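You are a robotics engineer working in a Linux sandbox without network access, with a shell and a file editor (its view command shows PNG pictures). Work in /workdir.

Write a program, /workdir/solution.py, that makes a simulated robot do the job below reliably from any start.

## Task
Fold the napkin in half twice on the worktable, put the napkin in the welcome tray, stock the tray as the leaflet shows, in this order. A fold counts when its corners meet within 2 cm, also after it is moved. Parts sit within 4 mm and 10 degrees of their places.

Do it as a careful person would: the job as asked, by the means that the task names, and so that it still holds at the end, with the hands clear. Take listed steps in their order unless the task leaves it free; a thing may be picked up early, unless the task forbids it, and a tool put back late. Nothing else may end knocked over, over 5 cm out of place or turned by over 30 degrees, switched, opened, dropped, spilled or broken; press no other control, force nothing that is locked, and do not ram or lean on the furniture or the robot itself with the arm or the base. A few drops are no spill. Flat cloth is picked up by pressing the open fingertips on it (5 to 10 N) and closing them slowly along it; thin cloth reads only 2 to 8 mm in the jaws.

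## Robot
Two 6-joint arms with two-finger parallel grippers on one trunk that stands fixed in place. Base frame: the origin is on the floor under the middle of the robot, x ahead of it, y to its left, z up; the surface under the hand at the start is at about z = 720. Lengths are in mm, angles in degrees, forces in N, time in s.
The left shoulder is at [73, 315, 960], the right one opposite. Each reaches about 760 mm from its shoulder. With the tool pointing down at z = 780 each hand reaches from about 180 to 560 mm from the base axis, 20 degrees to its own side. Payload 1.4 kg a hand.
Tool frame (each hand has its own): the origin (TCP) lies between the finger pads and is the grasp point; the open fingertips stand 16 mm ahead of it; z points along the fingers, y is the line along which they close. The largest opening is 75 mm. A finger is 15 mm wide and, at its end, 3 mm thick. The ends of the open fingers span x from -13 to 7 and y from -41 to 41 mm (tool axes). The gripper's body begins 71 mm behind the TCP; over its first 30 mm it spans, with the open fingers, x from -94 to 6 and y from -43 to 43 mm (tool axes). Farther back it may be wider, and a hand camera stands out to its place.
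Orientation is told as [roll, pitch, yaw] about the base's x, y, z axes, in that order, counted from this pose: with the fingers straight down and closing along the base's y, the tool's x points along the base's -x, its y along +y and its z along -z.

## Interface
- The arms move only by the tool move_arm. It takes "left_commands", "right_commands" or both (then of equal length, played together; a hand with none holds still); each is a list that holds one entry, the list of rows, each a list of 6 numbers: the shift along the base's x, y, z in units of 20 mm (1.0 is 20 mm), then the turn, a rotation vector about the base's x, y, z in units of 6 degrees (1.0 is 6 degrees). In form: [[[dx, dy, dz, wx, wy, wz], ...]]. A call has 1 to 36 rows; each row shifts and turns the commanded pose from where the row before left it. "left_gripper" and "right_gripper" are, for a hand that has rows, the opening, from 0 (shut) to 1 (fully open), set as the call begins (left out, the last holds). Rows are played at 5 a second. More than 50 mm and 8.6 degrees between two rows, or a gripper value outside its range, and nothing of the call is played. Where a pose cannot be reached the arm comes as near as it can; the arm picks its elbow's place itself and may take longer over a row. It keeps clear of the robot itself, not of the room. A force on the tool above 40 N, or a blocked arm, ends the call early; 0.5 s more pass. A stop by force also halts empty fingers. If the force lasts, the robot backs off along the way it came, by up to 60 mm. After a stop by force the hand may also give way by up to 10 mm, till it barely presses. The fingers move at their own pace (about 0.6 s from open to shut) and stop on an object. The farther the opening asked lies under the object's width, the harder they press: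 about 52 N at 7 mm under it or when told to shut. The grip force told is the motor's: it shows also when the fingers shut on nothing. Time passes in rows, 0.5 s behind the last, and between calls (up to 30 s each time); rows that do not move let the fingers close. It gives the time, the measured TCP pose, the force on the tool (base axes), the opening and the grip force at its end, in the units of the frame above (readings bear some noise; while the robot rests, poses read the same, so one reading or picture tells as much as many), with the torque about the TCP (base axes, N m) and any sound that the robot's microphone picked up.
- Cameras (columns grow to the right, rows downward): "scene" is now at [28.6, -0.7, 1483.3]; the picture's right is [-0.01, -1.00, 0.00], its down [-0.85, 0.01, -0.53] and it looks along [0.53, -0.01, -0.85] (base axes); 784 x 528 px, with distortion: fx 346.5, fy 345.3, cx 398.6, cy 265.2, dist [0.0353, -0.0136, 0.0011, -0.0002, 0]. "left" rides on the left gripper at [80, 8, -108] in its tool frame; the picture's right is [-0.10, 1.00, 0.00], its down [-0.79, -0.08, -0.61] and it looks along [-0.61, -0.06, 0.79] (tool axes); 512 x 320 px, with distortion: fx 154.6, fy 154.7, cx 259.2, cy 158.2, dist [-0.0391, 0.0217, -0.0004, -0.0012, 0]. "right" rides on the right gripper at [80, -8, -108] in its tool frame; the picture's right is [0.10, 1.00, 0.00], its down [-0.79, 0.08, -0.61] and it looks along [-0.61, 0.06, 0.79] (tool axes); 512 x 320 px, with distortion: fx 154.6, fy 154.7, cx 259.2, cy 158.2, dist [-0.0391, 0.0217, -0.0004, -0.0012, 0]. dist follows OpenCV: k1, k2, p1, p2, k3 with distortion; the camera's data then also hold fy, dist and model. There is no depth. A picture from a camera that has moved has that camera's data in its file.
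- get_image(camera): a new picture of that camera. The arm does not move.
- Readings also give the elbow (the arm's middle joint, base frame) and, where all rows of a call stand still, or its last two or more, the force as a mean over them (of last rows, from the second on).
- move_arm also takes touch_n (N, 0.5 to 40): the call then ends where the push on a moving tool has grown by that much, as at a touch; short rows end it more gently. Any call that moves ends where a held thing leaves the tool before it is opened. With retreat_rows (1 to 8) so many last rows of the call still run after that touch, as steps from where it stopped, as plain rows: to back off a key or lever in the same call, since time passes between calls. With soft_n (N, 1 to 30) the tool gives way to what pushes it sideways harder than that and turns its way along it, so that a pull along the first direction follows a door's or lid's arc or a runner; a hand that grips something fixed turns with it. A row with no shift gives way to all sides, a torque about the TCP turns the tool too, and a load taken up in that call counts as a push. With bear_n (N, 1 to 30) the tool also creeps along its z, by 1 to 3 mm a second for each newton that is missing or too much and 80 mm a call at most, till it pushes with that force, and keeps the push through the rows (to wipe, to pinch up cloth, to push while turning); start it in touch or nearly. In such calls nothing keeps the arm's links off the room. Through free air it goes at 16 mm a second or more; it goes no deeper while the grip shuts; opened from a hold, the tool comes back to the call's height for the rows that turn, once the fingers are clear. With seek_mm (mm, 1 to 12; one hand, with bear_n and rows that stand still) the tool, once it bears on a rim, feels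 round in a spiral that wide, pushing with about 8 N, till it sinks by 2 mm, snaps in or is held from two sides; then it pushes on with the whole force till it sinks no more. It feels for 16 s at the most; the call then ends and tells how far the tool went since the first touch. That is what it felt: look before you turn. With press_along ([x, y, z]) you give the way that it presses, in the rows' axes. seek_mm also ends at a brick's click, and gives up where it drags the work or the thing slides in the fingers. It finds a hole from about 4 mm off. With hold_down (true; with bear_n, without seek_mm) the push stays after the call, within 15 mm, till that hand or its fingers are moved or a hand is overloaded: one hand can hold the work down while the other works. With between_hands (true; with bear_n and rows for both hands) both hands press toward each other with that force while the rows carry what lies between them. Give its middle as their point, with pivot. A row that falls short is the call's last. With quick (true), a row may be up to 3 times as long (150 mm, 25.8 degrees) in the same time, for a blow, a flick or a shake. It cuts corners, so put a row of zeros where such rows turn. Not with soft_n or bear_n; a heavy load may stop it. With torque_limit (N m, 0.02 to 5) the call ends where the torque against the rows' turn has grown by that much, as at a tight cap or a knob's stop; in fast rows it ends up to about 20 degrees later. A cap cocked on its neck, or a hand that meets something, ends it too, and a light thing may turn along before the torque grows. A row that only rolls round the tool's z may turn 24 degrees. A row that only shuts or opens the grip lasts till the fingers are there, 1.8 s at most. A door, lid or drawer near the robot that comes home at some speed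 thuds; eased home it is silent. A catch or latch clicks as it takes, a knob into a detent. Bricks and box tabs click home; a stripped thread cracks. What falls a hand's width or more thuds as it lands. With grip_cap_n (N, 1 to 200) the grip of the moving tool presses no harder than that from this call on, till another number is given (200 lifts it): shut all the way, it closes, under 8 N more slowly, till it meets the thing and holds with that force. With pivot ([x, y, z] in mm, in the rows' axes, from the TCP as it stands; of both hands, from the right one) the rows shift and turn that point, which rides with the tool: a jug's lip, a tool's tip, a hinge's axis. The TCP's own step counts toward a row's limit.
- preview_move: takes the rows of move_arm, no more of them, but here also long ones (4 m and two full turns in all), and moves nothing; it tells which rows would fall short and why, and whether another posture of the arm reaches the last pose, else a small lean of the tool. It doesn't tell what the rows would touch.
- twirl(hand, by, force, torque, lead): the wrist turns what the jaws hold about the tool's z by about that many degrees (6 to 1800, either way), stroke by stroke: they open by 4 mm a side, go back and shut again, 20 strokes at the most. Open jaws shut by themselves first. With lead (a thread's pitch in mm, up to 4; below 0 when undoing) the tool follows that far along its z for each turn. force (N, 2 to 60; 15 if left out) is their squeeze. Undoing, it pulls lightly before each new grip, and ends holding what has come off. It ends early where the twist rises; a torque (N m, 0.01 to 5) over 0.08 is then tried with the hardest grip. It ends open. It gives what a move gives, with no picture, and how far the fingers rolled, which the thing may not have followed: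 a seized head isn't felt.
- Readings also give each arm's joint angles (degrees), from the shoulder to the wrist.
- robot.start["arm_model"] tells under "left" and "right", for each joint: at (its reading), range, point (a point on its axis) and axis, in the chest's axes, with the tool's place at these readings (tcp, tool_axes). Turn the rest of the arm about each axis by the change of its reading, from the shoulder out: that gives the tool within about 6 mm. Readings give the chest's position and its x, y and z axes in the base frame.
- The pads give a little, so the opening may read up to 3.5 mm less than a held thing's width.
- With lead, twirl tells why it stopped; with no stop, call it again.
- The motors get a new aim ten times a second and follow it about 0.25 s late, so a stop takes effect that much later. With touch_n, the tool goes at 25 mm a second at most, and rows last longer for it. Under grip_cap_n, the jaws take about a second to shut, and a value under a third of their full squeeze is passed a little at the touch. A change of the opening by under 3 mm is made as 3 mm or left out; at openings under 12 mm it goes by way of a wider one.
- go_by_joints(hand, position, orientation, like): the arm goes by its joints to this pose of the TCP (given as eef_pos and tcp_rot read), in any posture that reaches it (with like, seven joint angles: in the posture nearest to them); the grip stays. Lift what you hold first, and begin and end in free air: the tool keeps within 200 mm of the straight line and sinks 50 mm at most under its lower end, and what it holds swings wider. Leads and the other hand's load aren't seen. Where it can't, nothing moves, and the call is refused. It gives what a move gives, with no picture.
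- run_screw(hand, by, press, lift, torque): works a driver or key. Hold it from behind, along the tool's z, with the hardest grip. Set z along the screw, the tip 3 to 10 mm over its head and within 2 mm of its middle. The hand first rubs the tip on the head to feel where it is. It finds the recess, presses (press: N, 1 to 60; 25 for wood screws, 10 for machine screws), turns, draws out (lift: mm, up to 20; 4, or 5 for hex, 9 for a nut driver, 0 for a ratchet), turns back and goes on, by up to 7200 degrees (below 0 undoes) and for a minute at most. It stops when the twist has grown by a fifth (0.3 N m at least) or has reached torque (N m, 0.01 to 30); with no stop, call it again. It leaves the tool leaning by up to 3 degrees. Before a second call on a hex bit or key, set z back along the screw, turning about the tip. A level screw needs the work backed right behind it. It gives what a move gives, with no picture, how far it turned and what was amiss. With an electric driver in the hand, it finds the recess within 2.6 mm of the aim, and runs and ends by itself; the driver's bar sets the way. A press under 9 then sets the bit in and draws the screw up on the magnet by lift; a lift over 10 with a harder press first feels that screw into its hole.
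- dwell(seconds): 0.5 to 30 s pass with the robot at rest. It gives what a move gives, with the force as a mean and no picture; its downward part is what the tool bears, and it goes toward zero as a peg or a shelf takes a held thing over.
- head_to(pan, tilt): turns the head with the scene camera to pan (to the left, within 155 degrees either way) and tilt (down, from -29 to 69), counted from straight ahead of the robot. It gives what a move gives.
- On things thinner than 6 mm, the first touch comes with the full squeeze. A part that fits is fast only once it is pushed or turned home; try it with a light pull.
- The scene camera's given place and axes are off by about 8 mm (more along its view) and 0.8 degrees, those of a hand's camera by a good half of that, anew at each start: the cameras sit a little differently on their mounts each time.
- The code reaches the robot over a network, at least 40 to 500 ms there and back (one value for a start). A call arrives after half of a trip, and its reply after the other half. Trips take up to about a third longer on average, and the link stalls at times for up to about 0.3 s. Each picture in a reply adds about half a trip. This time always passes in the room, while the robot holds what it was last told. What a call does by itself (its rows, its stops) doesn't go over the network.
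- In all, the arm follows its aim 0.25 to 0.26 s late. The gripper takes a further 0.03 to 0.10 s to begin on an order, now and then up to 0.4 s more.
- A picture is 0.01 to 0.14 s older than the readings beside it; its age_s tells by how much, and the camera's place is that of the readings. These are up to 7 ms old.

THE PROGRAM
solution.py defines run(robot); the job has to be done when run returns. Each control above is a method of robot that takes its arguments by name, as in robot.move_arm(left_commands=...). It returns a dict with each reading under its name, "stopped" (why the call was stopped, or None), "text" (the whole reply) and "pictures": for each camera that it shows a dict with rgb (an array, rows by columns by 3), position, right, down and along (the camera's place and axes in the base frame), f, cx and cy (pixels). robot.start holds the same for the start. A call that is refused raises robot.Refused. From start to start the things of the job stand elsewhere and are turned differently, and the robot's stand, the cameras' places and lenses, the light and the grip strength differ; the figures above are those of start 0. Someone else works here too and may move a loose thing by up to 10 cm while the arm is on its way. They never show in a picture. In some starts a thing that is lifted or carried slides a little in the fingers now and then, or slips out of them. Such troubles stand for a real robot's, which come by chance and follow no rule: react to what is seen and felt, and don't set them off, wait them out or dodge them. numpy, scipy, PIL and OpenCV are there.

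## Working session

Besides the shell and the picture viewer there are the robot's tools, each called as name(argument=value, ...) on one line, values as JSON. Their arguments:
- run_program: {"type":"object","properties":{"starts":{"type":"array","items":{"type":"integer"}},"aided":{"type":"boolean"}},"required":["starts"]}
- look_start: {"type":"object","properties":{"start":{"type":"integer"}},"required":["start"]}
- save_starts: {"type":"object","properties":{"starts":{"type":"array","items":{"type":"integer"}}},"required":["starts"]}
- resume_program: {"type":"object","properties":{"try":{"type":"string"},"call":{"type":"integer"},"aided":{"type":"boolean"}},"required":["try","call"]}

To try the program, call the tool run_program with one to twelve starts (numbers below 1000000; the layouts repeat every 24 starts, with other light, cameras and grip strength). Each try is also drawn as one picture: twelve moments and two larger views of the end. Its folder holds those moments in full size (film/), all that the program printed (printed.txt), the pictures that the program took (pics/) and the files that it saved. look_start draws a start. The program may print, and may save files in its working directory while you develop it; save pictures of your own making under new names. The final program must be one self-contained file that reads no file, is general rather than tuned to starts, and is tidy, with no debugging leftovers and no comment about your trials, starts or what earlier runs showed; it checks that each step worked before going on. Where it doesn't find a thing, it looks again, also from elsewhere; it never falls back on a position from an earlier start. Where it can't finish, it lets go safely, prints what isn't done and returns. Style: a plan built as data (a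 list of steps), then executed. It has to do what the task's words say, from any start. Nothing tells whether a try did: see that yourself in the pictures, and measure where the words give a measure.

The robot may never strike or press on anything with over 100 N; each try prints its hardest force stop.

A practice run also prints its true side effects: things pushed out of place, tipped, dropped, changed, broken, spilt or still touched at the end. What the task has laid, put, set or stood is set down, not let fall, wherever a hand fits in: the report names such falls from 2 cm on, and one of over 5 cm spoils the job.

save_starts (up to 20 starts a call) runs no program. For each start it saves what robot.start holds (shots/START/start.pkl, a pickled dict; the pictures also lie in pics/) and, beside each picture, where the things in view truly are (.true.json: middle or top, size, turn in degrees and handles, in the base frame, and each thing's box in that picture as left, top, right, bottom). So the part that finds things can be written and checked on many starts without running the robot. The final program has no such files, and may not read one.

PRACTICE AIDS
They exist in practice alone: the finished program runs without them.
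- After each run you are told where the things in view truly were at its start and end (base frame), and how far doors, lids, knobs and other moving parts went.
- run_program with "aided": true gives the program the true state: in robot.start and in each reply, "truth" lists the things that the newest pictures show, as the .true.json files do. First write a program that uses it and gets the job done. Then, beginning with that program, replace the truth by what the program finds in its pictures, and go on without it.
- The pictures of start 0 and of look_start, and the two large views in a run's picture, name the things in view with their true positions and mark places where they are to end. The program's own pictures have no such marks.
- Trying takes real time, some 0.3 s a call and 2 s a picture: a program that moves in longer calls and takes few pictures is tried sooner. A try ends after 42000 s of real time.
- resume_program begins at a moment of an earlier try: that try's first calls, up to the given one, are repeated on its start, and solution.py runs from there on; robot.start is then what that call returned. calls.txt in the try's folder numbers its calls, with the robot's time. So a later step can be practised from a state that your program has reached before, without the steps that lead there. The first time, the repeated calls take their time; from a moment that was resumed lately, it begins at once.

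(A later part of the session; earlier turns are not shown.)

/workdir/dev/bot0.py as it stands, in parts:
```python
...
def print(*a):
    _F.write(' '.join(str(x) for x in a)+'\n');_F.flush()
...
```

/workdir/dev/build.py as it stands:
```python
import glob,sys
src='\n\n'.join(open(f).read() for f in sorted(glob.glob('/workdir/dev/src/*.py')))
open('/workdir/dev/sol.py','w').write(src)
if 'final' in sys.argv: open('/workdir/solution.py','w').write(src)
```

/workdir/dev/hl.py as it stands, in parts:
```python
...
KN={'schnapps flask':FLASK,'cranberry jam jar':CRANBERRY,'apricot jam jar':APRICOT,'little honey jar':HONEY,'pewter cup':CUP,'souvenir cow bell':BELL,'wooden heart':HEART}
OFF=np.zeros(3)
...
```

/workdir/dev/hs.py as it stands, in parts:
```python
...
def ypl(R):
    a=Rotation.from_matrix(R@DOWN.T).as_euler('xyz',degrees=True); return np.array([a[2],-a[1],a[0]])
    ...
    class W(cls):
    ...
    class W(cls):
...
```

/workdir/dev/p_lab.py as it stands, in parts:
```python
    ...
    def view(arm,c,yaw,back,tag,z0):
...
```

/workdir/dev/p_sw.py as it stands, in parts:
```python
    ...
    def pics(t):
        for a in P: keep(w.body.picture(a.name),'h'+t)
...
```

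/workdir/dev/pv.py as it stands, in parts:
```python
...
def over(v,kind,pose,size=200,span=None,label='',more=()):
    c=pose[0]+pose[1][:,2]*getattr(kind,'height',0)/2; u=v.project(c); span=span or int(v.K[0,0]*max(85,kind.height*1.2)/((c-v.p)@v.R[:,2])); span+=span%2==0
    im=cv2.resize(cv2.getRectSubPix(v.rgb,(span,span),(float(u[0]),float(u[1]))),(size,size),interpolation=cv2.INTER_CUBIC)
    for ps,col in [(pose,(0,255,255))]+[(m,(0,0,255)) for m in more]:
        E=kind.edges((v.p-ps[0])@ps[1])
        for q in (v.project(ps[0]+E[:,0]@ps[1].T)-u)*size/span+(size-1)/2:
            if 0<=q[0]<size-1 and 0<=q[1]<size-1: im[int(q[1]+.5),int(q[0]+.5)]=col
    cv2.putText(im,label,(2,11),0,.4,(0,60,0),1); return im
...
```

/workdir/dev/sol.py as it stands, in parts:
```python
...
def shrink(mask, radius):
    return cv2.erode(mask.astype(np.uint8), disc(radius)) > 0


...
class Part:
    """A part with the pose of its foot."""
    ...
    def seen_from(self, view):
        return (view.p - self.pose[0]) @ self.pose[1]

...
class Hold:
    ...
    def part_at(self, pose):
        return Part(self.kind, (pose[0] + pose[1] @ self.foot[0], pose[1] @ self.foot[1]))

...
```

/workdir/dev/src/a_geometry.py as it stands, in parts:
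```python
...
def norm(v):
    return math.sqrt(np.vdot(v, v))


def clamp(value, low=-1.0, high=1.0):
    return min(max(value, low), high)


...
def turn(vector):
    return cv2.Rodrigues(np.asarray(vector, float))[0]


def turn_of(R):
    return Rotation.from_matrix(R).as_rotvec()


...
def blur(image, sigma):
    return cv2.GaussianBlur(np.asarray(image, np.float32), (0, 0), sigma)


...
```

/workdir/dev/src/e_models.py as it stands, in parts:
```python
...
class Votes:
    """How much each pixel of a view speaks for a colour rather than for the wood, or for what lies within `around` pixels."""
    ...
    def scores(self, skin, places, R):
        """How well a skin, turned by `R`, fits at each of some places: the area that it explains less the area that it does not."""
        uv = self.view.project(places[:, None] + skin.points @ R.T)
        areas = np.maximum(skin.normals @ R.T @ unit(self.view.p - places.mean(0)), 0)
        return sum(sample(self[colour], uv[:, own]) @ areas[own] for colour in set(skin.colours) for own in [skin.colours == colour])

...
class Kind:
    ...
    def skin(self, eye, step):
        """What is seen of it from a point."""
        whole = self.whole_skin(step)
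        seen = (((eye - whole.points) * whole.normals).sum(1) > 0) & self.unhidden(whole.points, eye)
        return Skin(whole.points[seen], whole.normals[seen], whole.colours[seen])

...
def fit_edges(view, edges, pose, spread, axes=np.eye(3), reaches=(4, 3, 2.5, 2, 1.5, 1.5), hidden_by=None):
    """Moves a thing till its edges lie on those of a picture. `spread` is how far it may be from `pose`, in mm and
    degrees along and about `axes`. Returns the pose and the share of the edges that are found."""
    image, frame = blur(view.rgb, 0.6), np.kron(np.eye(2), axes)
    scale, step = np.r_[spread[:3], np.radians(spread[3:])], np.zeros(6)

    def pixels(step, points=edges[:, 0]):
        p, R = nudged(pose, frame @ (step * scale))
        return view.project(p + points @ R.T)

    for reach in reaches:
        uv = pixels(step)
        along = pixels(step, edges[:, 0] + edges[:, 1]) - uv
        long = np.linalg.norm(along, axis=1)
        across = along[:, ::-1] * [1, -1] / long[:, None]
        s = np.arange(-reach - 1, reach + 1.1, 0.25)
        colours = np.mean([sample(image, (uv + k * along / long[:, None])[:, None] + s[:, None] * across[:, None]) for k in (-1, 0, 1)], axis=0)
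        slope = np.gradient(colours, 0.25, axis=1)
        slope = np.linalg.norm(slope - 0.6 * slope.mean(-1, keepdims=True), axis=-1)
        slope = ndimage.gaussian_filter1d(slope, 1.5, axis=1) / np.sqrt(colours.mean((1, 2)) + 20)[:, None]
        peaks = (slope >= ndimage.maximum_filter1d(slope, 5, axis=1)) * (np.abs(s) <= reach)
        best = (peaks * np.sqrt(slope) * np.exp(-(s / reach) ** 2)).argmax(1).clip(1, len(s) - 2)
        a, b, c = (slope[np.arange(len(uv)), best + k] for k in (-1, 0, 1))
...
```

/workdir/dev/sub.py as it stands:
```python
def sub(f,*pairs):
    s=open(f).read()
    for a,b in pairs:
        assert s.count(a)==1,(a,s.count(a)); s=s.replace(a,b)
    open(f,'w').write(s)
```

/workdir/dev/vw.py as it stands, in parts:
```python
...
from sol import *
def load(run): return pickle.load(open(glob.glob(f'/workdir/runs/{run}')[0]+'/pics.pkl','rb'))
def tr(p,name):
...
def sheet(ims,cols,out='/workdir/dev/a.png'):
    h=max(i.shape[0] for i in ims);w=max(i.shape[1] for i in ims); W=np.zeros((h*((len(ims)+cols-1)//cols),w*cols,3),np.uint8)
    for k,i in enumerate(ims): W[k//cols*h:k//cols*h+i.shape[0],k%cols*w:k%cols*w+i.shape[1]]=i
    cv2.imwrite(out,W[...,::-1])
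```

```bash
cd /workdir/dev; python - <<'E'
from sub import sub
sub('src/e_models.py',
("""    image, frame = blur(view.rgb, 0.6), np.kron(np.eye(2), axes)
""","""    image, frame = blur(view.rgb, 0.6), np.kron(np.eye(2), axes)
"""),
("""        long = np.linalg.norm(along, axis=1)
        across""","""        long = np.linalg.norm(along, axis=1) + 1e-6
        across"""))
E
grep -n "def project" -A22 src/a_geometry.py; python build.py; cat > t103.py <<'E'
from pv import *
import hl,glob
for r in sorted(glob.glob('/workdir/runs/082*')):
    P=pickle.load(open(r+'/pics.pkl','rb')); W,OFF=pickle.load(open(r+'/before0.pkl','rb')); last=-99
    for p in P:
        if p.get('what')!='inhand': continue
        new=p['n']-last>9; last=p['n']
        if not new: continue
        h,v,pose,hand=p['hold'],p['view'],p['tool'],p['hand']; votes=Votes(v,W['table'],0,hand,True); out=[]
        for swing in (0,-12,12,-25,25,-40,40):
            S = turn(np.radians(swing) * Y)
            part = replace(h, foot=(h.pad + S @ (h.foot[0] - h.pad), S @ h.foot[1])).part_at(pose)
            middle = pose[0] + pose[1] @ h.pad
            lever = (middle - part.pose[0]) @ part.pose[1]
            edges = h.kind.edges(part.seen_from(v)) - [lever, 0 * Z]
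            (q, R), fit = fit_edges(v, edges, (middle, part.pose[1]), np.array([3, 1.5, 3, 2, 6, 2]), pose[1], (5, 4, 3, 2, 1.5, 1.5), hand)
            s=Part(h.kind,(q-R@lever,R)); sw=np.degrees(turn_of(pose[1].T@R@h.foot[1].T))[1]
            eye, placed = s.seen_from(v), (s.pose[0][None], s.pose[1])
            out.append(f"{sw:4.0f} {fit:.2f} {votes.scores(s.kind.skin(eye,3.0),*placed)[0]:5.0f} t{np.degrees(np.arccos(clamp(R[2,2]))):.0f}")
        t=min([t for t in p['truth'] if KN.get(t['name']) is h.kind and 'centre' in t],key=lambda t:norm(t['centre']-pose[0]),default={'tilt':'?'})
        print(r[-3:],p['n'],h.kind.name[:4],'T',t['tilt'],'|',' |'.join(out))
E
python t103.py
```

```text
169:    def project(self, points):
170-        c = (np.asarray(points, float) - self.p) @ self.R
171-        z = np.maximum(c[..., 2], 1e-3)
172-        x, y = np.clip(c[..., 0] / z, -3, 3), np.clip(c[..., 1] / z, -3, 3)
173-        k1, k2, p1, p2 = self.dist[:4]
174-        r2 = np.minimum(x * x + y * y, 4.0)
175-        g = 1 + k1 * r2 + k2 * r2 * r2
176-        u = x * g + 2 * p1 * x * y + p2 * (r2 + 2 * x * x)
177-        v = y * g + p1 * (r2 + 2 * y * y) + 2 * p2 * x * y
178-        return np.stack([u * self.K[0, 0] + self.K[0, 2], v * self.K[1, 1] + self.K[1, 2]], -1)
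179-
180-    def rays(self, uv):
181-        uv = np.asarray(uv, float)
182-        n = cv2.undistortPointsIter(uv.reshape(-1, 1, 2), self.K, self.dist, None, None, (3, 20, 1e-6)).reshape(-1, 2)
183-        return (np.c_[n, np.ones(len(n))] @ self.R.T).reshape(uv.shape[:-1] + (3,))
184-
185-    def on_plane(self, uv, z):
186-        d = self.rays(uv)
187-        return self.p + d * ((z - self.p[2]) / d[..., 2:])
188-
189-    def shows(self, uv, pad=2):
190-        h, w = self.rgb.shape[:2]
191-        return (uv[..., 0] > pad) & (uv[..., 0] < w - 1 - pad) & (uv[..., 1] > pad) & (uv[..., 1] < h - 1 - pad)
810 41 flas T 4 |   -1 0.66   857 t3 |  -2 0.66   858 t3 |   1 0.71   934 t5 | -21 0.42   519 t17 |  10 0.43   145 t14 | -32 0.29   161 t29 |  36 0.20  -948 t40
810 56 flas T 1 |    0 0.83  1270 t1 | -10 0.52  1018 t10 |  10 0.41   978 t10 | -26 0.39   624 t26 |  28 0.30   601 t28 | -40 0.41   270 t40 |  37 0.33   204 t37
810 82 hone T 1 |   -1 0.74   338 t2 | -13 0.60   261 t13 |  10 0.41   105 t10 | -25 0.98   386 t25 |  15 0.44    -5 t15 | -40 0.98   454 t40 |  29 0.36  -417 t29
810 100 hone T 1 |   -0 0.77  1383 t1 | -23 0.81  1014 t24 |  -0 0.75  1383 t1 | -25 0.96  1015 t25 |  23 0.37   950 t22 | -42 0.85  1054 t42 |  25 0.39  1003 t24
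810 135 hone T 0 |   -1 0.61  1390 t2 | -22 0.81  1028 t23 |   3 0.60  1427 t2 | -23 0.94  1052 t24 |  27 0.41   963 t26 | -41 0.92  1080 t41 |  28 0.38   963 t27
810 178 apri T 2 |   -1 0.84   469 t1 |  -2 0.84   468 t1 |  14 0.52   -78 t14 | -19 0.28   301 t19 |  19 0.50   158 t20 | -41 0.28  -258 t40 |  52 0.30  -822 t52
810 201 cran T 1 |    0 0.54  -255 t1 | -14 0.44    45 t14 |  16 0.42    -5 t16 | -23 0.39   370 t23 |  25 0.40  -169 t25 | -45 0.93   637 t45 |  38 0.34  -626 t38
810 222 cran T 2 |   -4 0.64   360 t2 |  -1 0.69   562 t1 |  14 0.42   -42 t17 | -28 0.31    68 t26 |  32 0.30  -251 t34 | -40 0.33  -133 t38 |  46 0.33  -809 t49
810 238 cran T 1 |   -1 0.24   498 t1 | -13 0.22   701 t12 |   6 0.16   471 t8 | -26 0.31   709 t25 |  29 0.17   817 t30 | -40 0.74  1068 t38 |  38 0.16   672 t39
810 275 hear T 1 |   -2 0.82    60 t3 | -15 0.69     2 t16 |  11 0.30    77 t11 | -25 0.19   -26 t25 |  23 0.24    87 t23 | -40 0.15   -33 t41 |  40 0.17    73 t40
810 292 hear T 0 |   -2 0.74   238 t2 | -13 0.40   143 t13 |  16 0.61   153 t17 | -23 0.31    85 t23 |  26 0.39   236 t26 | -40 0.16    69 t40 |  32 0.28   211 t32
810 314 bell T 1 |   -0 0.81   407 t1 |  -9 0.64   313 t10 |   8 0.42   282 t8 | -23 0.60   -56 t24 |  20 0.26    44 t20 | -39 0.46   -91 t39 |  42 0.15  -301 t42
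810 331 bell T 4 |   -4 0.65   433 t5 | -14 0.42   346 t15 |  11 0.75   220 t10 | -30 0.53   135 t31 |  11 0.73   219 t11 | -41 0.58    40 t42 |  47 0.32   407 t46
810 357 bell T 1 |   -1 0.27   400 t0 | -19 0.66   220 t18 |  14 0.49   506 t15 | -23 0.58   179 t23 |  25 0.34   556 t25 | -39 0.81    41 t38 |  40 0.35   607 t40
810 377 bell T 1 |   -1 0.72   431 t2 |  -5 0.57   396 t6 |   9 0.73   303 t9 | -25 0.54   123 t26 |  13 0.68   311 t12 | -38 0.50   107 t38 |  34 0.19   469 t34
816 37 flas T 0 |   -2 0.62   872 t1 | -11 0.47   631 t11 |   7 0.43   275 t8 | -27 0.47   387 t27 |  30 0.33  -662 t30 | -40 0.43   245 t40 |  38 0.24  -948 t39
816 53 flas T 3 |    0 0.72   553 t2 | -10 0.46   388 t13 |  10 0.44   -12 t8 | -29 0.31  -108 t31 |  25 0.32  -174 t23 | -40 0.23  -421 t42 |  33 0.35  -663 t31
816 78 hone T 1 |   -0 0.75   819 t1 | -12 0.65   645 t12 |  -0 0.75   817 t0 | -25 0.97   645 t25 |  28 0.29   461 t28 | -42 1.00   670 t42 |  45 0.22   299 t45
816 98 hone T 0 |   -1 0.68  1314 t1 | -18 0.77  1046 t18 |   2 0.63  1319 t3 | -26 0.87  1072 t26 |  22 0.55  1023 t23 | -39 0.84  1038 t38 |  22 0.56  1027 t23
816 133 hone T 1 |    1 0.80  1262 t1 | -20 0.82   950 t20 |   6 0.63   807 t6 | -24 0.92   994 t24 |  18 0.45  1007 t18 | -40 0.91   968 t40 |  44 0.26   821 t43
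816 161 apri T 157 |   -0 0.16  -500 t89 | -12 0.18  -501 t89 |  12 0.18  -509 t89 | -25 0.15  -510 t89 |  25 0.15  -506 t89 | -40 0.15  -518 t89 |  40 0.17  -506 t89
816 179 apri T 180 |    3 0.72   556 t3 |  -9 0.24   172 t9 |   3 0.77   536 t3 | -25 0.92   446 t25 |  23 0.38   -17 t24 | -42 0.90   512 t42 |  32 0.42  -300 t32
816 219 cran T 91 |    7 0.57   624 t98 |  -7 0.58   437 t84 |  16 0.58   501 t107 | -23 0.35   292 t68 |  27 0.13    65 t118 | -36 0.28  -152 t54 |  48 0.15  -362 t139
816 236 cran T 2 |   -0 0.98  1017 t2 |  -1 0.80  1013 t2 |  13 1.00  1039 t11 | -21 0.35   844 t22 |  20 0.82  1004 t19 | -30 0.29   736 t31 |  20 0.74  1008 t19
816 251 cran T 1 |   -1 0.69   236 t2 | -14 0.37   101 t14 |   1 0.57   201 t2 | -25 0.44    54 t25 |  32 0.32  -459 t32 | -37 0.29    47 t37 |  34 0.30  -487 t35
816 271 cran T 1 |   -1 0.63   222 t1 | -15 0.47   153 t15 |   2 0.53   186 t2 | -26 0.50    53 t25 |  19 0.34   -12 t19 | -37 0.31    44 t37 |  31 0.23  -495 t32
816 290 cran T 1 |   -1 0.65   241 t2 | -15 0.48   159 t15 |   2 0.52   211 t2 | -22 0.40     1 t22 |  21 0.34    44 t21 | -45 0.30   155 t45 |  39 0.26  -572 t39
816 309 cran T 1 |   -2 0.71   384 t2 | -15 0.41   287 t15 |   1 0.54   367 t1 | -25 0.47   190 t26 |  32 0.31  -325 t32 | -33 0.31   169 t33 |  33 0.30  -371 t32
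816 328 cran T 2 |    1 0.58   474 t1 | -14 0.46   329 t14 |   2 0.55   461 t3 | -23 0.38   198 t23 |  30 0.23   -14 t30 | -47 0.39   300 t47 |  44 0.39  -539 t44
818 41 flas T 2 |   -1 0.65  -188 t1 |  -0 0.61  -175 t2 |  -2 0.67  -276 t1 | -27 0.36  -348 t25 |  12 0.38  -252 t14 | -40 0.29  -379 t39 |  38 0.35  -810 t40
818 57 flas T 3 |   -1 0.66  1215 t2 | -12 0.31   774 t9 |  -1 0.60  1158 t2 | -22 0.30   461 t19 |  27 0.36   849 t30 | -40 0.31   372 t37 |  40 0.42   600 t43
831 39 flas T 8 |    3 0.45    73 t5 | -15 0.37   -15 t13 |   3 0.41    78 t5 | -23 0.40  -162 t21 |  22 0.26  -475 t24 | -39 0.38   -67 t37 |  38 0.20  -960 t40
831 54 flas T 1 |   -0 0.71  1388 t1 | -13 0.34   777 t12 |  15 0.44   849 t16 | -30 0.55   519 t29 |  19 0.36   600 t21 | -39 0.18   191 t37 |  23 0.34   389 t25
831 92 hone T 2 |    7 0.46 -1155 t8 | -17 0.40 -1506 t16 |   6 0.44 -1396 t8 | -28 0.38 -1359 t27 |  24 0.29  -951 t25 | -38 0.38 -1239 t37 |  36 0.42  -686 t37
```

```bash
cd /workdir/dev; cat > t104.py <<'E'
from pv import *
import hl,glob
ims=[]
for r,ns in (('810',(82,201,238,275,357,100)),('816',(251,236)),('818',(41,)),('831',(39,92,54))):
    for p in load('082_start'+r):
        if p.get('what')=='inhand' and p['n'] in ns:
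            h=p['hold']; v=p['view']; im=v.rgb.copy(); im[p['hand']&~shrink(p['hand'],1)]=(0,255,0); w=copy.copy(v); w.rgb=im
            ims.append(over(w,h.kind,h.part_at(p['tool']).pose,330,span=131,label=f"{r} {p['n']} {h.kind.name} {hl.ypl(p['tool'][1]).round()}"))
sheet(ims,4)
E
python t104.py
```

```text
(no output)
```

View /workdir/dev/a.png

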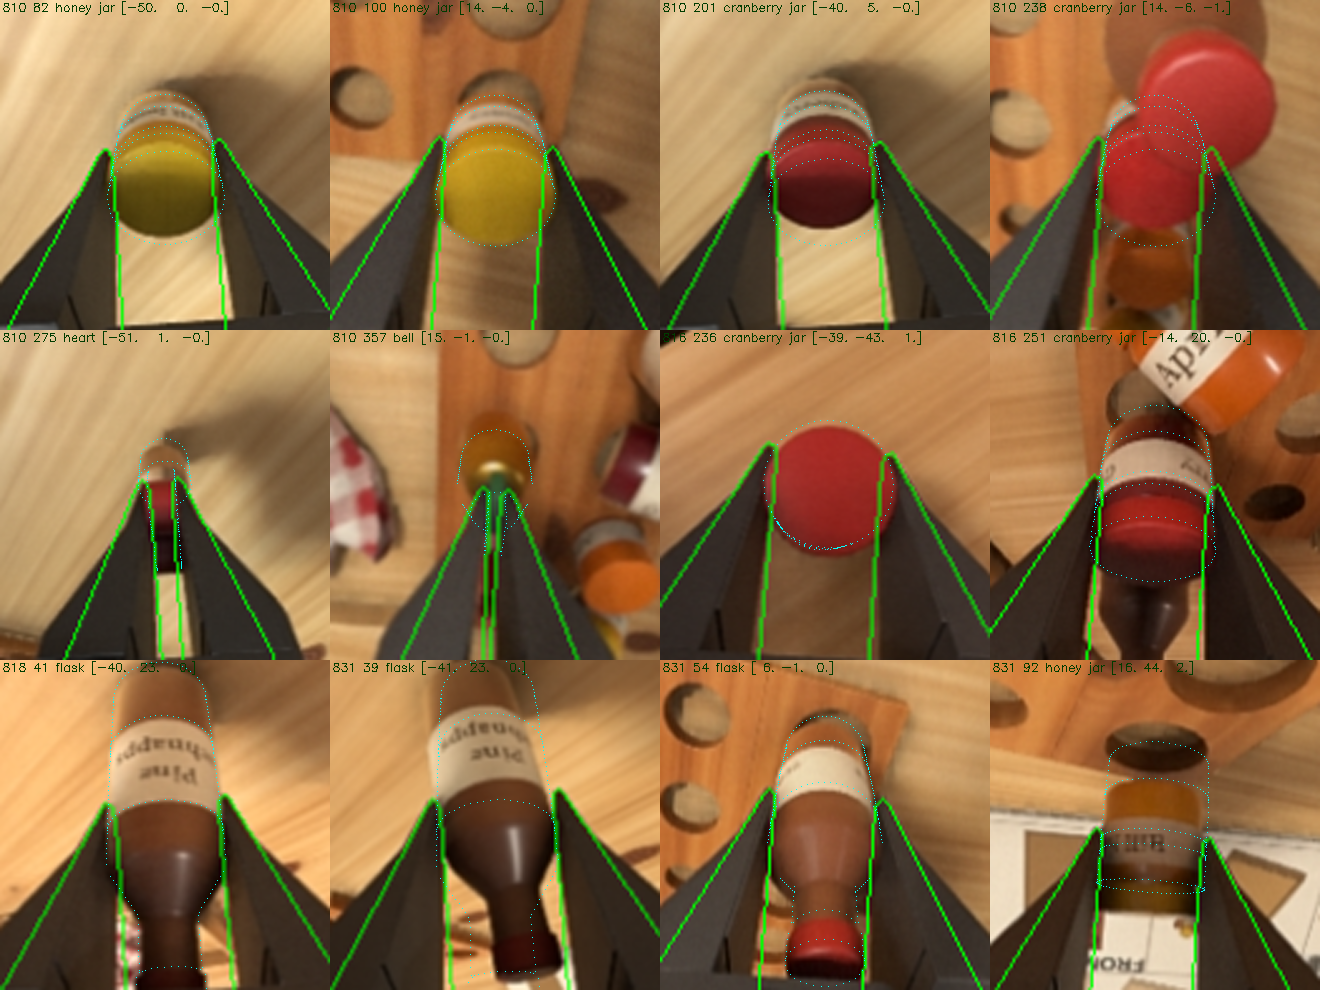

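```bash
cd /workdir/runs; grep -n "apricot" -A4 082_start816/log.txt | cut -c1-230 | sed -n 1,14p; sed -n 150,162p 082_start816/calls.txt | cut -c1-200; echo; grep -n "honey" -B1 -A3 082_start831/log.txt | cut -c1-230 | head -20; cat /workdir/dev/src/b_table.py
```

```text
110:[152 346s 452r] SIGHT apricot jar err [ 1.  -0.1 -1.9] tilt 92/90 moved [ 1.3  0.1 -1.9] score 2026 fit 0.96
111:[156 352s 459r] PICK left apricot jar ypl [-92.7 -20.    1.9] w 48 pad 0.0 open 62 cost 1.7 err [-21.6   7.5  -3.8] goal None [406.   76.4 740. ]
112-[157 355s 463r]   grip left 41.8 23.3N nib [237.1 319.9 723.8] [-93.9 -19.8  -4.1] F [-8.6 -2.6  5.7]
113-[157 355s 463r]   level 110.0
114-[158 361s 471r]    ! left hand out of reach, approached as far as the arm can: row 25 (row 25: joint 4 at its end (1 is at the shoulder); short by 13.0 mm and 4.0 degrees)
115-[159 362s 472r]   level 8.0
--
124:[172 390s 501r] SIGHT apricot jar err [ 1.5  0.5 -3.5] tilt 4/180 moved [ 1.3  0.3 -3.5] score 1066 fit 0.58
125:[176 397s 506r] PICK right apricot jar ypl [46.5 -0.   0. ] w 40 pad 0.0 open 64 cost 0.4 err [-0.1 -1.2 -0.7] goal 2 [ 460.6 -472.5  726. ]
126-[177 400s 510r]   grip right 38.3 25.0N nib [378.9   2.4 740.8] [46.6 -0.2 -0.7] F [-2.5 -1.1  1.9]
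127-[177 400s 510r]   level 42.0
128-[179 407s 527r]   look right fit 0.87 innov [-1.6 -1.5  0. ] [ 0.1 -0.2 -0.2] resid [-0.  -0.1  0. ] at [ 455.5 -480.   788.1] [-64.2  -0.1  -0.6] mount [-4.8  0.7 -0.2] 0.97
129-[179 407s 527r]   inhand fit 0.84 shift [-12.5   0.2  -2.2] turn [  0.2 -25.   -0. ] err [ 3.1 -7.4 -2. ] tilt 25/180
--
150 341.4 s move_arm
151 345.5 s move_arm
152 345.6 s get_image
153 347.5 s move_arm
154 349.3 s move_arm
155 350.4 s move_arm
156 351.6 s move_arm
157 355.4 s move_arm
158 361.1 s move_arm
159 362.5 s move_arm
160 365.5 s move_arm
161 365.6 s get_image
162 366.8 s move_arm

53-[82 192s 295r]   look right fit 0.86 innov [-0.4  5.5 -1.3] [-1.   1.2 -0.3] resid [-0.   0.1  0.1] at [521.  153.4 835. ] [50.5 43.3 -0.5] mount [ 2.9  0.9 -6.9] 0.97
54:[82 192s 296r] SIGHT honey jar err [ 1.5 11.3 -2.6] tilt 1/0 moved [ 4.  11.2 -2.6] score 1995 fit 0.73
55-[85 198s 301r]   look right fit 0.90 innov [ -0.2 -12.6   1.9] [-0.   0.4  0.8] resid [ 0.1 -0.5  0.1] at [528.7 146.1 831.1] [71.6 44.1 -0.6] mount [ 2.9  0.9 -6.9] 0.97
56:[85 198s 302r] SIGHT honey jar err [-1.6  2.5 -1.4] tilt 1/0 moved [-3.1 -8.8  1.3] score 2041 fit 0.75
57:[89 206s 308r] PICK right honey jar ypl [62.8 45.  -0. ] w 40 pad 8.0 open 48 cost 5.9 err [-3.8 -3.3 -8.7] goal 3 [ 644.7 -285.9  726. ]
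58-[90 209s 311r]   grip right 39.0 26.1N nib [526.4 151.4 748.1] [62.4 43.8  0.2] F [-3.5 -3.7  2.1]
59-[90 209s 311r]   level 80.0
60-[92 216s 321r]   look right fit 0.96 innov [ 5.9 -7.6 -3.8] [ 2.1 -0.5  2. ] resid [ 0.4 -1.  -0.6] at [ 635.3 -287.1  787.5] [15.7 44.1  2.3] mount [ 2.9  0.9 -6.9] 0.97
# ---------------------------------------------------------------- the table as a map

TABLE_Z = 720.0
TABLE_SIZE = np.array([800.0, 1230.0])
TABLE_THICK = 25.0
# Where the near, right, left and far edge show, counted from the table's middle.
TABLE_EDGES = (-403.0, -624.5, 620.0, 409.5)
CELL = 2.0


def find_edge(view, middle, out, half, search):
    """Pixels on the straight edge near `middle` at which wood ends towards `out`."""
    along = np.cross(out, Z)
    s, t = np.arange(-search, search + 1.0), np.linspace(-half, half, 90)
    columns = np.arange(len(t))
    uv = view.project(middle + s[:, None, None] * out + t[None, :, None] * along)
    light = blur(logs(view.rgb)[..., :2].mean(-1), 0.6)
    drop = -np.gradient(blur(sample(light, uv), 0.8), axis=0) * view.shows(uv)
    yellow = blur(sample(view.rgb[..., 1].astype(np.float32) - view.rgb[..., 2], uv), 2)
    merit = np.clip(drop, 0, 0.06) * np.clip(np.roll(yellow, 12, axis=0) / 45, 0, 1) ** 2
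    lines = np.concatenate([np.clip(np.arange(len(s))[:, None] + np.round(slope * t).astype(int), 0, len(s) - 1)
                            for slope in np.linspace(-0.06, 0.06, 49)])
    rows = np.clip(lines[merit[lines, columns].sum(1).argmax()] + np.arange(-4, 5)[:, None], 0, len(s) - 1)
    w = np.maximum(drop[rows, columns], 0) ** 3
    good = w.max(0) > 0.012 ** 3
    if good.sum() < 5:
        raise Trouble('an edge of the table is not seen')
    at = (w * s[rows]).sum(0)[good] / w.sum(0)[good]
    return view.project(middle + at[:, None] * out + t[good, None] * along)


def level_on_table(view):
    """The head's view, corrected so that the table has its true shape, and the table's middle."""
    deep, wide = TABLE_SIZE
    under = TABLE_Z - TABLE_THICK
    near = find_edge(view, np.array([280, 0, under]), -X, 480, 120)
    x = np.median(view.on_plane(near, under)[:, 0])
    right = find_edge(view, np.array([x + deep / 2, -wide / 2 - 20, TABLE_Z]), -Y, deep / 2 - 20, 220)
    y = np.median(view.on_plane(right, TABLE_Z)[:, 1])
    left = find_edge(view, np.array([x + deep / 2, y + wide, TABLE_Z]), Y, deep / 2 - 20, 50)
    far = find_edge(view, np.array([x + deep, y + 220, TABLE_Z]), X, 180, 50)
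    edges = list(zip((near, right, left, far), (under, TABLE_Z, TABLE_Z, TABLE_Z), (0, 1, 1, 0), TABLE_EDGES, (1.0, 1.0, 1.0, 3.0)))

    def gaps(a):
        v = view.moved(a[:3], np.radians(a[3:6]))
        spin = turn(np.radians(a[8]) * Z)
        return [(((v.on_plane(uv, z) - flat(a[6:8])) @ spin)[:, k] - at) / spread for uv, z, k, at, spread in edges]

    a = np.r_[np.zeros(6), x + deep / 2, y + wide / 2, 0]
    for loss in ('soft_l1', 'cauchy'):
        a = least_squares(lambda a: np.concatenate(gaps(a) + [a[:3] / 8, a[3:6] / 0.7, a[8:] / 0.3]),
                          a, loss=loss, f_scale=1.5).x
    if min((np.abs(g) < 1.5).sum() for g in gaps(a)[:3]) < 45 or abs(a[2]) > 45 or norm(a[3:6]) > 3.5:
        raise Trouble("the table's edges do not fit together")
    return view.moved(a[:3], np.radians(a[3:6])), a[6:8]


def bare_wood(rgb, seen):
    """Where a picture from above shows wood, knots included."""
    L = logs(rgb)
    red, yellow, light = blur(L[..., 0] - L[..., 1], 0.8), blur(L[..., 1] - L[..., 2], 0.8), L[..., 1]
    warm = seen & (yellow > 0.2) & (red > -0.05) & (light > 4.0)
    if warm.sum() < 50:
        return warm
    red0, yellow0 = np.median(red[warm]), np.median(yellow[warm])
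    wood = seen & (np.abs(red - red0) < 0.16) & (np.abs(yellow - yellow0) < 0.2) & (light > 3.8)
    _, labels, stats, _ = cv2.connectedComponentsWithStats((~wood).astype(np.uint8))
    for i in np.flatnonzero(stats[:, 4] < 330):
        left, top, w, h = stats[i, :4]
        box = np.s_[top:top + h, left:left + w]
        spot = labels[box] == i
        r = red[box][spot]
        if i and r.mean() > red0 and r.max() < red0 + 0.6 and yellow[box][spot].min() > 0.1 and seen[box][spot].all():
            wood[box] |= spot
    return shrink(wood, 2)


def grain(light, mask, fine, coarse):
    """The wood's pattern, free of shadows and exposure."""
    m = mask.astype(np.float32)

    def mean(a, sigma):
        return blur(a * m, sigma) / (blur(m, sigma) + 1e-4)

    band = (mean(light, fine) - mean(light, coarse)) * m
    return band / np.sqrt(mean(band * band, 3 * coarse) + 0.012 ** 2)


def brightness(rgb):
    return logs(rgb)[..., 1:].mean(-1)


class TableMap:
    """The table top from straight above."""

    def __init__(self, middle):
        self.low, self.high = middle - TABLE_SIZE / 2, middle + TABLE_SIZE / 2
        x, y = np.meshgrid(*[np.arange(a, b - 1e-6, CELL) for a, b in zip(self.low, self.high)], indexing='ij')
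        self.points = np.stack([x, y, np.full(x.shape, TABLE_Z)], -1)
        self.light = np.zeros(x.shape, np.float32)
        self.known = np.zeros(x.shape, bool)

    def add(self, view, covered):
        """Takes in the bare wood of a head picture where the map has none yet."""
        uv = view.project(self.points)
        rgb = sample(view.rgb.astype(np.float32), uv)
        bare = bare_wood(rgb, view.shows(uv)) & ~covered
        bare[:3] = bare[-3:] = bare[:, :3] = bare[:, -3:] = False
        light, both = brightness(rgb), bare & self.known
        light += blur((self.light - light) * both, 12) / (blur(both, 12) + 1e-4)
        self.light = np.where(self.known, self.light, light)
        self.known |= bare

    def locate(self, view, covered, search):
        """A hand's view moved to where it fits the map, how well it fits and the spread of its pose."""
        reach = min(2.3 * (view.p[2] - TABLE_Z), 420)
        (i, j), n = ((view.p[:2] - self.low) / CELL).astype(int), int(reach / CELL)
        box = np.s_[max(i - n, 0):max(i + n, 0), max(j - n, 0):max(j + n, 0)]
        P, light = self.points[box], self.light[box]
        if min(light.shape) < 20:
            return view, 0.0, None
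        usable = self.known[box] & ~covered[box] & (np.linalg.norm(P[..., :2] - view.p[:2], axis=-1) < reach)
        rgb = view.rgb.astype(np.float32)
        coloured = shrink(np.ptp(cv2.blur(rgb, (3, 3)), axis=-1) > 22, 2).astype(np.float32)

        def from_above(v, image, k=1):
            uv = v.project(P[::k, ::k])
            return sample(image, uv), v.shows(uv) & ((P[::k, ::k] - v.p) @ v.R[:, 2] > 20) & (sample(coloured, uv) > 0.9)

        if search:
            pad, soft, tries = 8, blur(brightness(rgb), 0.8), []
            target = np.pad(grain(cv2.blur(light, (2, 2))[::2, ::2], usable[::2, ::2], 0.8, 4), pad)
            back = -134 * view.R[:, 2]
            for spin in np.radians(list(itertools.product(np.arange(-6, 7, 2), repeat=3))):
                v = view.moved(turn(spin) @ back - back, spin)
                pattern = np.clip(grain(*from_above(v, soft, 2), 0.8, 4), -2, 2)
                _, top, _, at = cv2.minMaxLoc(cv2.matchTemplate(target, pattern, cv2.TM_CCORR))
                tries.append((top, v.moved((flat(at[::-1]) - flat([pad, pad])) * 2 * CELL)))
            view = max(tries, key=lambda t: t[0])[1]
        for fine, coarse, rounds in ((2.5, 10, 5), (1.2, 5, 8)):
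            image, seen = from_above(view, rgb)
            wood = bare_wood(image, seen) & usable
            use = shrink(wood, 1)
            if use.sum() < 400:
                return view, 0.0, None
            a = grain(light, wood, fine, coarse)
            for _ in range(rounds):
                b = grain(brightness(from_above(view, rgb)[0]), wood, fine, coarse)
                gx, gy = (g[use] for g in np.gradient((a + b) / 2, CELL))
                d = (P - view.p)[use]
                n = np.c_[gx, gy, -(gx * d[:, 0] + gy * d[:, 1]) / d[:, 2]]
                J, e = np.c_[n, np.cross(d, n)], (b - a)[use]
                w = 1 / (1 + (blur((b - a) ** 2, 4)[use] / 0.4) ** 2) / (1 + e * e)
                H = (J * w[:, None]).T @ J + np.diag([0.3, 0.3, 0.3, 3e3, 3e3, 3e3])
                step = np.linalg.solve(H, J.T @ (w * e))
                view = view.moved(step[:3], step[3:])
                if norm(step[:3]) < 0.1:
                    break
        fit = (a * b)[use].mean() / np.sqrt((a * a)[use].mean() * (b * b)[use].mean())
        return view, float(fit), 20 * np.linalg.inv(H)
```

```bash
cd /workdir; cat dev/src/m_napkin.py | sed -n 1,250p
```

```text
# ---------------------------------------------------------------- handling the napkin

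HALF = NAPKIN / 2
RIDGE_INSET = 17.0
P = dict(op1=44, f1=8, cap=8, low=14, roll1=20, roll2=20, ahead2=210, fs=10, reach=95, insf=16, insc=14, opf=72, opc=44, ff=20, fc=10, out=0.6)


@dataclass
class Pinch:
    """Where the fingertips meet the cloth, and the hand's yaw, opening and lean there."""
    point: np.ndarray
    yaw: float
    opening: float = 50.0
    lean: float = 0.0
    cost: float = 0.0
    press: float = 8.0
    squeeze: float = 60.0

    @property
    def pose(self):
        return by_nib(self.point, tool(self.yaw, self.lean))


@dataclass
class Lay:
    """A planned lift of the napkin through the stops of `rise`, and its way down through the points of `slope`.

    A stop gives, for each hand, the point of its nib and its orientation. `across` points from the right hand to the left.
    """
    pinches: dict
    rise: list
    across: np.ndarray
    widest: float
    slope: list
    rolls: tuple = (0,) * 12

    def stop(self, middle, span, roll=0.0):
        return {arm: (middle + arm.side * span / 2 * self.across, turn(np.radians(roll) * Y) @ R) for arm, (_, R) in self.rise[-1].items()}

    def descent(self, span):
        return [self.stop(point, span, roll) for point, roll in zip(self.slope, self.rolls)]


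class ClothWork(Worker):
    """Pinching, hanging and laying cloth."""

    grips = ()
    failures = ()

    def see_cloth(self):
        self.observe()
        self.free = ~hidden(1e6 * Z, self.table, self.things()) & ~grow(hidden(1e6 * Z, self.table, [self.tray.hull]), 4)
        return first([self.cloth], 'the napkin is not seen')

    def is_free(self, middle, way, long, wide, spare=4):
        d = (self.table.points[::3, ::3] - middle) @ np.array([way, np.cross(Z, way)]).T
        inside = (np.abs(d) < [long / 2, wide / 2]).all(-1)
        return (inside & ~self.free[::3, ::3]).sum() < spare

    def pinch_options(self, arm, wish, spread, leans):
        """Pinches like the wished one that an arm can make with both fingertips on the table, each with the arm's shape."""
        options, out = [], bearing(wish.point - arm.chain.base)
        for change, flip in itertools.product(range(-spread, spread + 1, 10), (0, 180)):
            yaw, last = out + wrap(wish.yaw + change + flip - out), None
            for lean in sorted(leans, key=abs) if abs(yaw - out) < (90 if spread > 20 else 130) else []:
                if spread > 20 and last is not None and lean < last + 15:
                    continue
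                cost = (change / (5 + spread / 4)) ** 2 + (lean / 35) ** 2 + (lean / 36) ** 6 + (abs(yaw - out) / 100) ** 4
                pinch = replace(wish, yaw=yaw, lean=lean, cost=cost)
                q = arm.joints(shifted(pinch.pose, -8 * Z), margin=9)
                if q is not None and clearance(arm.shape(q, wish.opening), self.solids()) > 5 and self.can_rise(arm, pinch.pose):
                    last = lean
                    options.append((pinch, arm.shape(q, wish.opening)))
        return options

    def can_rise(self, arm, pose):
        try:
            return all(self.leaned(arm, nib_of(pose) + by * Z, pose[1], 7.0) for by in (70, 170))
        except Trouble:
            return False

    def choose_pinches(self, wishes, spread, leans=range(-25, 41, 5)):
        """The best pinches like the wished ones that the hands can make together."""
        if sum(arm.side * wish.point[1] for arm, wish in wishes.items()) < -40 and len(wishes) > 1:
            return None
        options = [self.pinch_options(arm, wish, spread, leans) for arm, wish in wishes.items()]
        best, least = None, np.inf
        for choice in sorted(itertools.product(*options), key=lambda c: sum(pinch.cost for pinch, _ in c)):
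            pinches, shapes = zip(*choice)
            cost = sum(pinch.cost for pinch in pinches)
            if cost > least:
                break
            gap = gap_between(*shapes) if len(shapes) > 1 else np.inf
            cost += 0.2 * max(ARM_GAP + 12 - gap, 0)
            if gap > ARM_GAP and cost < least:
                best, least = dict(zip(wishes, pinches)), cost
        return best

    def holding(self, stop, margins=(11.0,)):
        """Poses for a stop, leaned as reach and room need it."""
        for margin, gap, least in itertools.product(margins, (ARM_GAP + 10, ARM_GAP), (-30, 10, 20, 30, 40)):
            try:
                poses = {arm: self.leaned(arm, point, R, margin, least, margin, 4.0) for arm, (point, R) in stop.items()}
            except Trouble:
                continue
            if self.gap(poses, 5) > gap - 11 + margin:
                return poses
        raise Trouble('the hands cannot hold the napkin there')

    def carry(self, stops, **options):
        poses = [self.holding(stop, (11.0, 7.0, 3.0)) for stop in stops]
        self.body.move({arm: [p[arm] for p in poses] for arm in stops[0]}, **options)

    def approach(self, pinches):
        """Brings open fingertips to just above the cloth. Returns the poses in which they will touch it."""
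        self.travel({arm: self.raised(arm, pinch.pose, 70) for arm, pinch in pinches.items()},
                    {arm: pinch.opening for arm, pinch in pinches.items()})
        for arm in pinches:
            self.look(arm)
        poses = {arm: self.leaned(arm, pinch.point, pinch.pose[1], 6.0) for arm, pinch in pinches.items()}
        hover = {arm: shifted(pose, 12 * Z) for arm, pose in poses.items()}
        self.body.move({arm: [pose] for arm, pose in hover.items()}, pace=18)
        self.body.settle(hover, within=1.2, rounds=3, degrees=1.0)
        return poses

    def pinch(self, pinches, lift=25.0):
        """Presses open fingertips on the cloth, shuts them and lifts. A light press takes the upper layer, a firm one all."""
        poses, like = self.approach(pinches), next(iter(pinches.values()))
        self.body.move({arm: [shifted(pose, -2 * Z)] for arm, pose in poses.items()}, pace=8, rest=3, push={arm: -pinch.press * (Z + P['out'] * flat(poses[arm][1][:, 2])) for arm, pinch in pinches.items()}, pressing=True)
        HOOK('pressed', poses)
        for _ in range(2):
            if not self.body.grip({arm: 0 for arm in poses}, rows=int(4 + max(arm.opening for arm in poses) / 6), grip_cap_n=like.squeeze)['stopped']:
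                break
        HOOK('shut')
        self.body.move({arm: [self.raised(arm, pose, lift)] for arm, pose in poses.items()}, pace=15)
        HOOK('lifted')
        self.check_held(poses)

    @staticmethod
    def holds_cloth(arm):
        return 0.3 < arm.opening < 24 and arm.squeeze > 1

    def check_held(self, arms):
        if not all(map(self.holds_cloth, arms)):
            raise Trouble('the napkin is not in the fingers')

    def let_go(self, arms, opening=30):
        if arms:
            self.grips = [nib_of(arm.pose) for arm in arms]
            self.body.grip({arm: max(opening, arm.opening) for arm in arms}, rows=3)
            self.body.move({arm: [self.raised(arm, arm.pose, 35), self.raised(arm, shifted(arm.pose, 20 * arm.side * Y), 70)]
                            for arm in arms}, pace=20, rest=0)

    def stretch(self, lay):
        """Moves the hands apart till the cloth between them is taut. Returns how far apart they are."""
        def span():
            return (nib_of(self.left.pose) - nib_of(self.right.pose)) @ lay.across

        top = np.mean([point for point, _ in lay.rise[-1].values()], axis=0)
        while span() < lay.widest - 6:
            before, step = span(), min(lay.widest / 8, lay.widest - span())
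            self.carry([lay.stop(top, before + step)], pace=10, pressing=True)
            self.check_held(self.arms)
            if span() < before + 0.5 * step:
                break
        return span()

    def plan_lay(self, pinches, slope, across, widest=0.0, follow=None, rolls=(0,) * 12):
        """How to lift the napkin and draw it down a slope, with the hands abreast along `across`.

        The hands turn by the share `follow` of the cloth's turn; without it they turn as suits their reach.
        """
        middle = np.mean([pinch.point for pinch in pinches.values()], axis=0)
        top = at_height((middle + slope[0]) / 2, slope[0][2])
        line = sum(arm.side * (pinch.point - middle) for arm, pinch in pinches.items())
        spin = wrap(bearing(across) - bearing(line)) if widest else 0.0
        span = widest and np.clip(0.95 * norm(line), min(160, widest - 8), widest - 8)
        for share in (follow,) if follow else (1.0, 0.6, 0.2):
            rise = [{} for _ in range(4)]
            for arm, pinch in pinches.items():
                yaw, lean = pinch.yaw + share * spin, pinch.lean
                if not follow:
                    yaw, lean = -arm.side * share * np.clip(-arm.side * (pinch.yaw + spin), -35, 110), 0
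                for stop, t, up in zip(rise, (0.1, 0.4, 0.7, 1), (0.45, 0.75, 0.9, 1)):
                    aside = arm.side * (norm(line) + t * (span - norm(line))) / 2 * heading(bearing(line) + t * spin)
                    stop[arm] = (middle + (top - middle) * [t, t, up] + aside,
                                 tool(pinch.yaw + t * (yaw - pinch.yaw), pinch.lean + t * (lean - pinch.lean)))
            lay = Lay(pinches, rise, heading(bearing(line) + spin), widest, slope, rolls)
            try:
                for stop in [stop for apart in {span, widest} for stop in lay.descent(apart)[::-1] + [lay.stop(top, apart)]] + rise:
                    self.holding(stop)
                for a, b in itertools.pairwise(lay.descent(span)):
                    self.holding({arm: blend(a[arm], b[arm], 0.5) for arm in a}, (7.0,))
                return lay
            except Trouble:
                continue
        return None

    def lay(self, lay):
        """Takes hold of the napkin, hangs it and lays it down again."""
        HOOK('plan', lay.pinches)
        arms = list(lay.pinches)
        try:
            self.pinch(lay.pinches)
            self.carry(lay.rise, pace=28)
            self.check_held(arms)
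            span = self.stretch(lay) - lay.widest / 80 if lay.widest else 0
            self.carry(lay.descent(span)[:1], pace=22, rest=3, loaded=True)
            self.check_held(arms)
            HOOK('hang')
            self.carry(lay.descent(span)[1:], pace=18, loaded=True)
            HOOK('down')
            self.failures = ()
        except Trouble:
            self.failures += (lay.pinches,)
            self.sink([arm for arm in arms if self.holds_cloth(arm)])
            raise
        finally:
            self.let_go([arm for arm in arms if arm.opening < 20 or nib_of(arm.pose)[2] < TABLE_Z + 40])

    def sink(self, arms):
        """Takes hands that still hold cloth down to the middle of the free table, if they can get there."""
        try:
            if arms and max(nib_of(arm.pose)[2] for arm in arms) > TABLE_Z + 45:
                place, middle = self.free_places()[0], np.mean([nib_of(arm.pose) for arm in arms], axis=0)
                self.carry([{arm: (at_height(place + nib_of(arm.pose) - middle, z), arm.pose[1]) for arm in arms}
                            for z in (middle[2], TABLE_Z + 20)], pace=25, loaded=True)
        except Trouble:
            pass

    def free_places(self):
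        """Middles of free patches of table for the open napkin, the roomiest and handiest first."""
        wish, found = np.array([self.table.low[0] + 168, 0, TABLE_Z]), []
        taken = np.pad(~self.free, 1, constant_values=True).astype(np.float32)
        for spare in (120, 100, 80, 60, 40, 20, 0, -20, -40):
            cells = ((NAPKIN + np.array([spare, min(spare, 30)])) / CELL).astype(int)
            blocked = cv2.boxFilter(taken, -1, tuple(cells), normalize=False, borderType=cv2.BORDER_REPLICATE)[1:-1, 1:-1]
            places = self.table.points[blocked < 25]
            if len(places):
                cost = np.linalg.norm((places - wish) * [3, 1, 1], axis=1) - spare - min(spare, 40)
                found.append((cost.min(), places[cost.argmin()]))
        if not found:
            raise Trouble('there is no room for the napkin on the table')
        return [place for _, place in sorted(found, key=lambda f: f[0])]


class NapkinWork(ClothWork):
    """Spreading and folding the napkin."""

    def long_slope(self, end, way, length):
```

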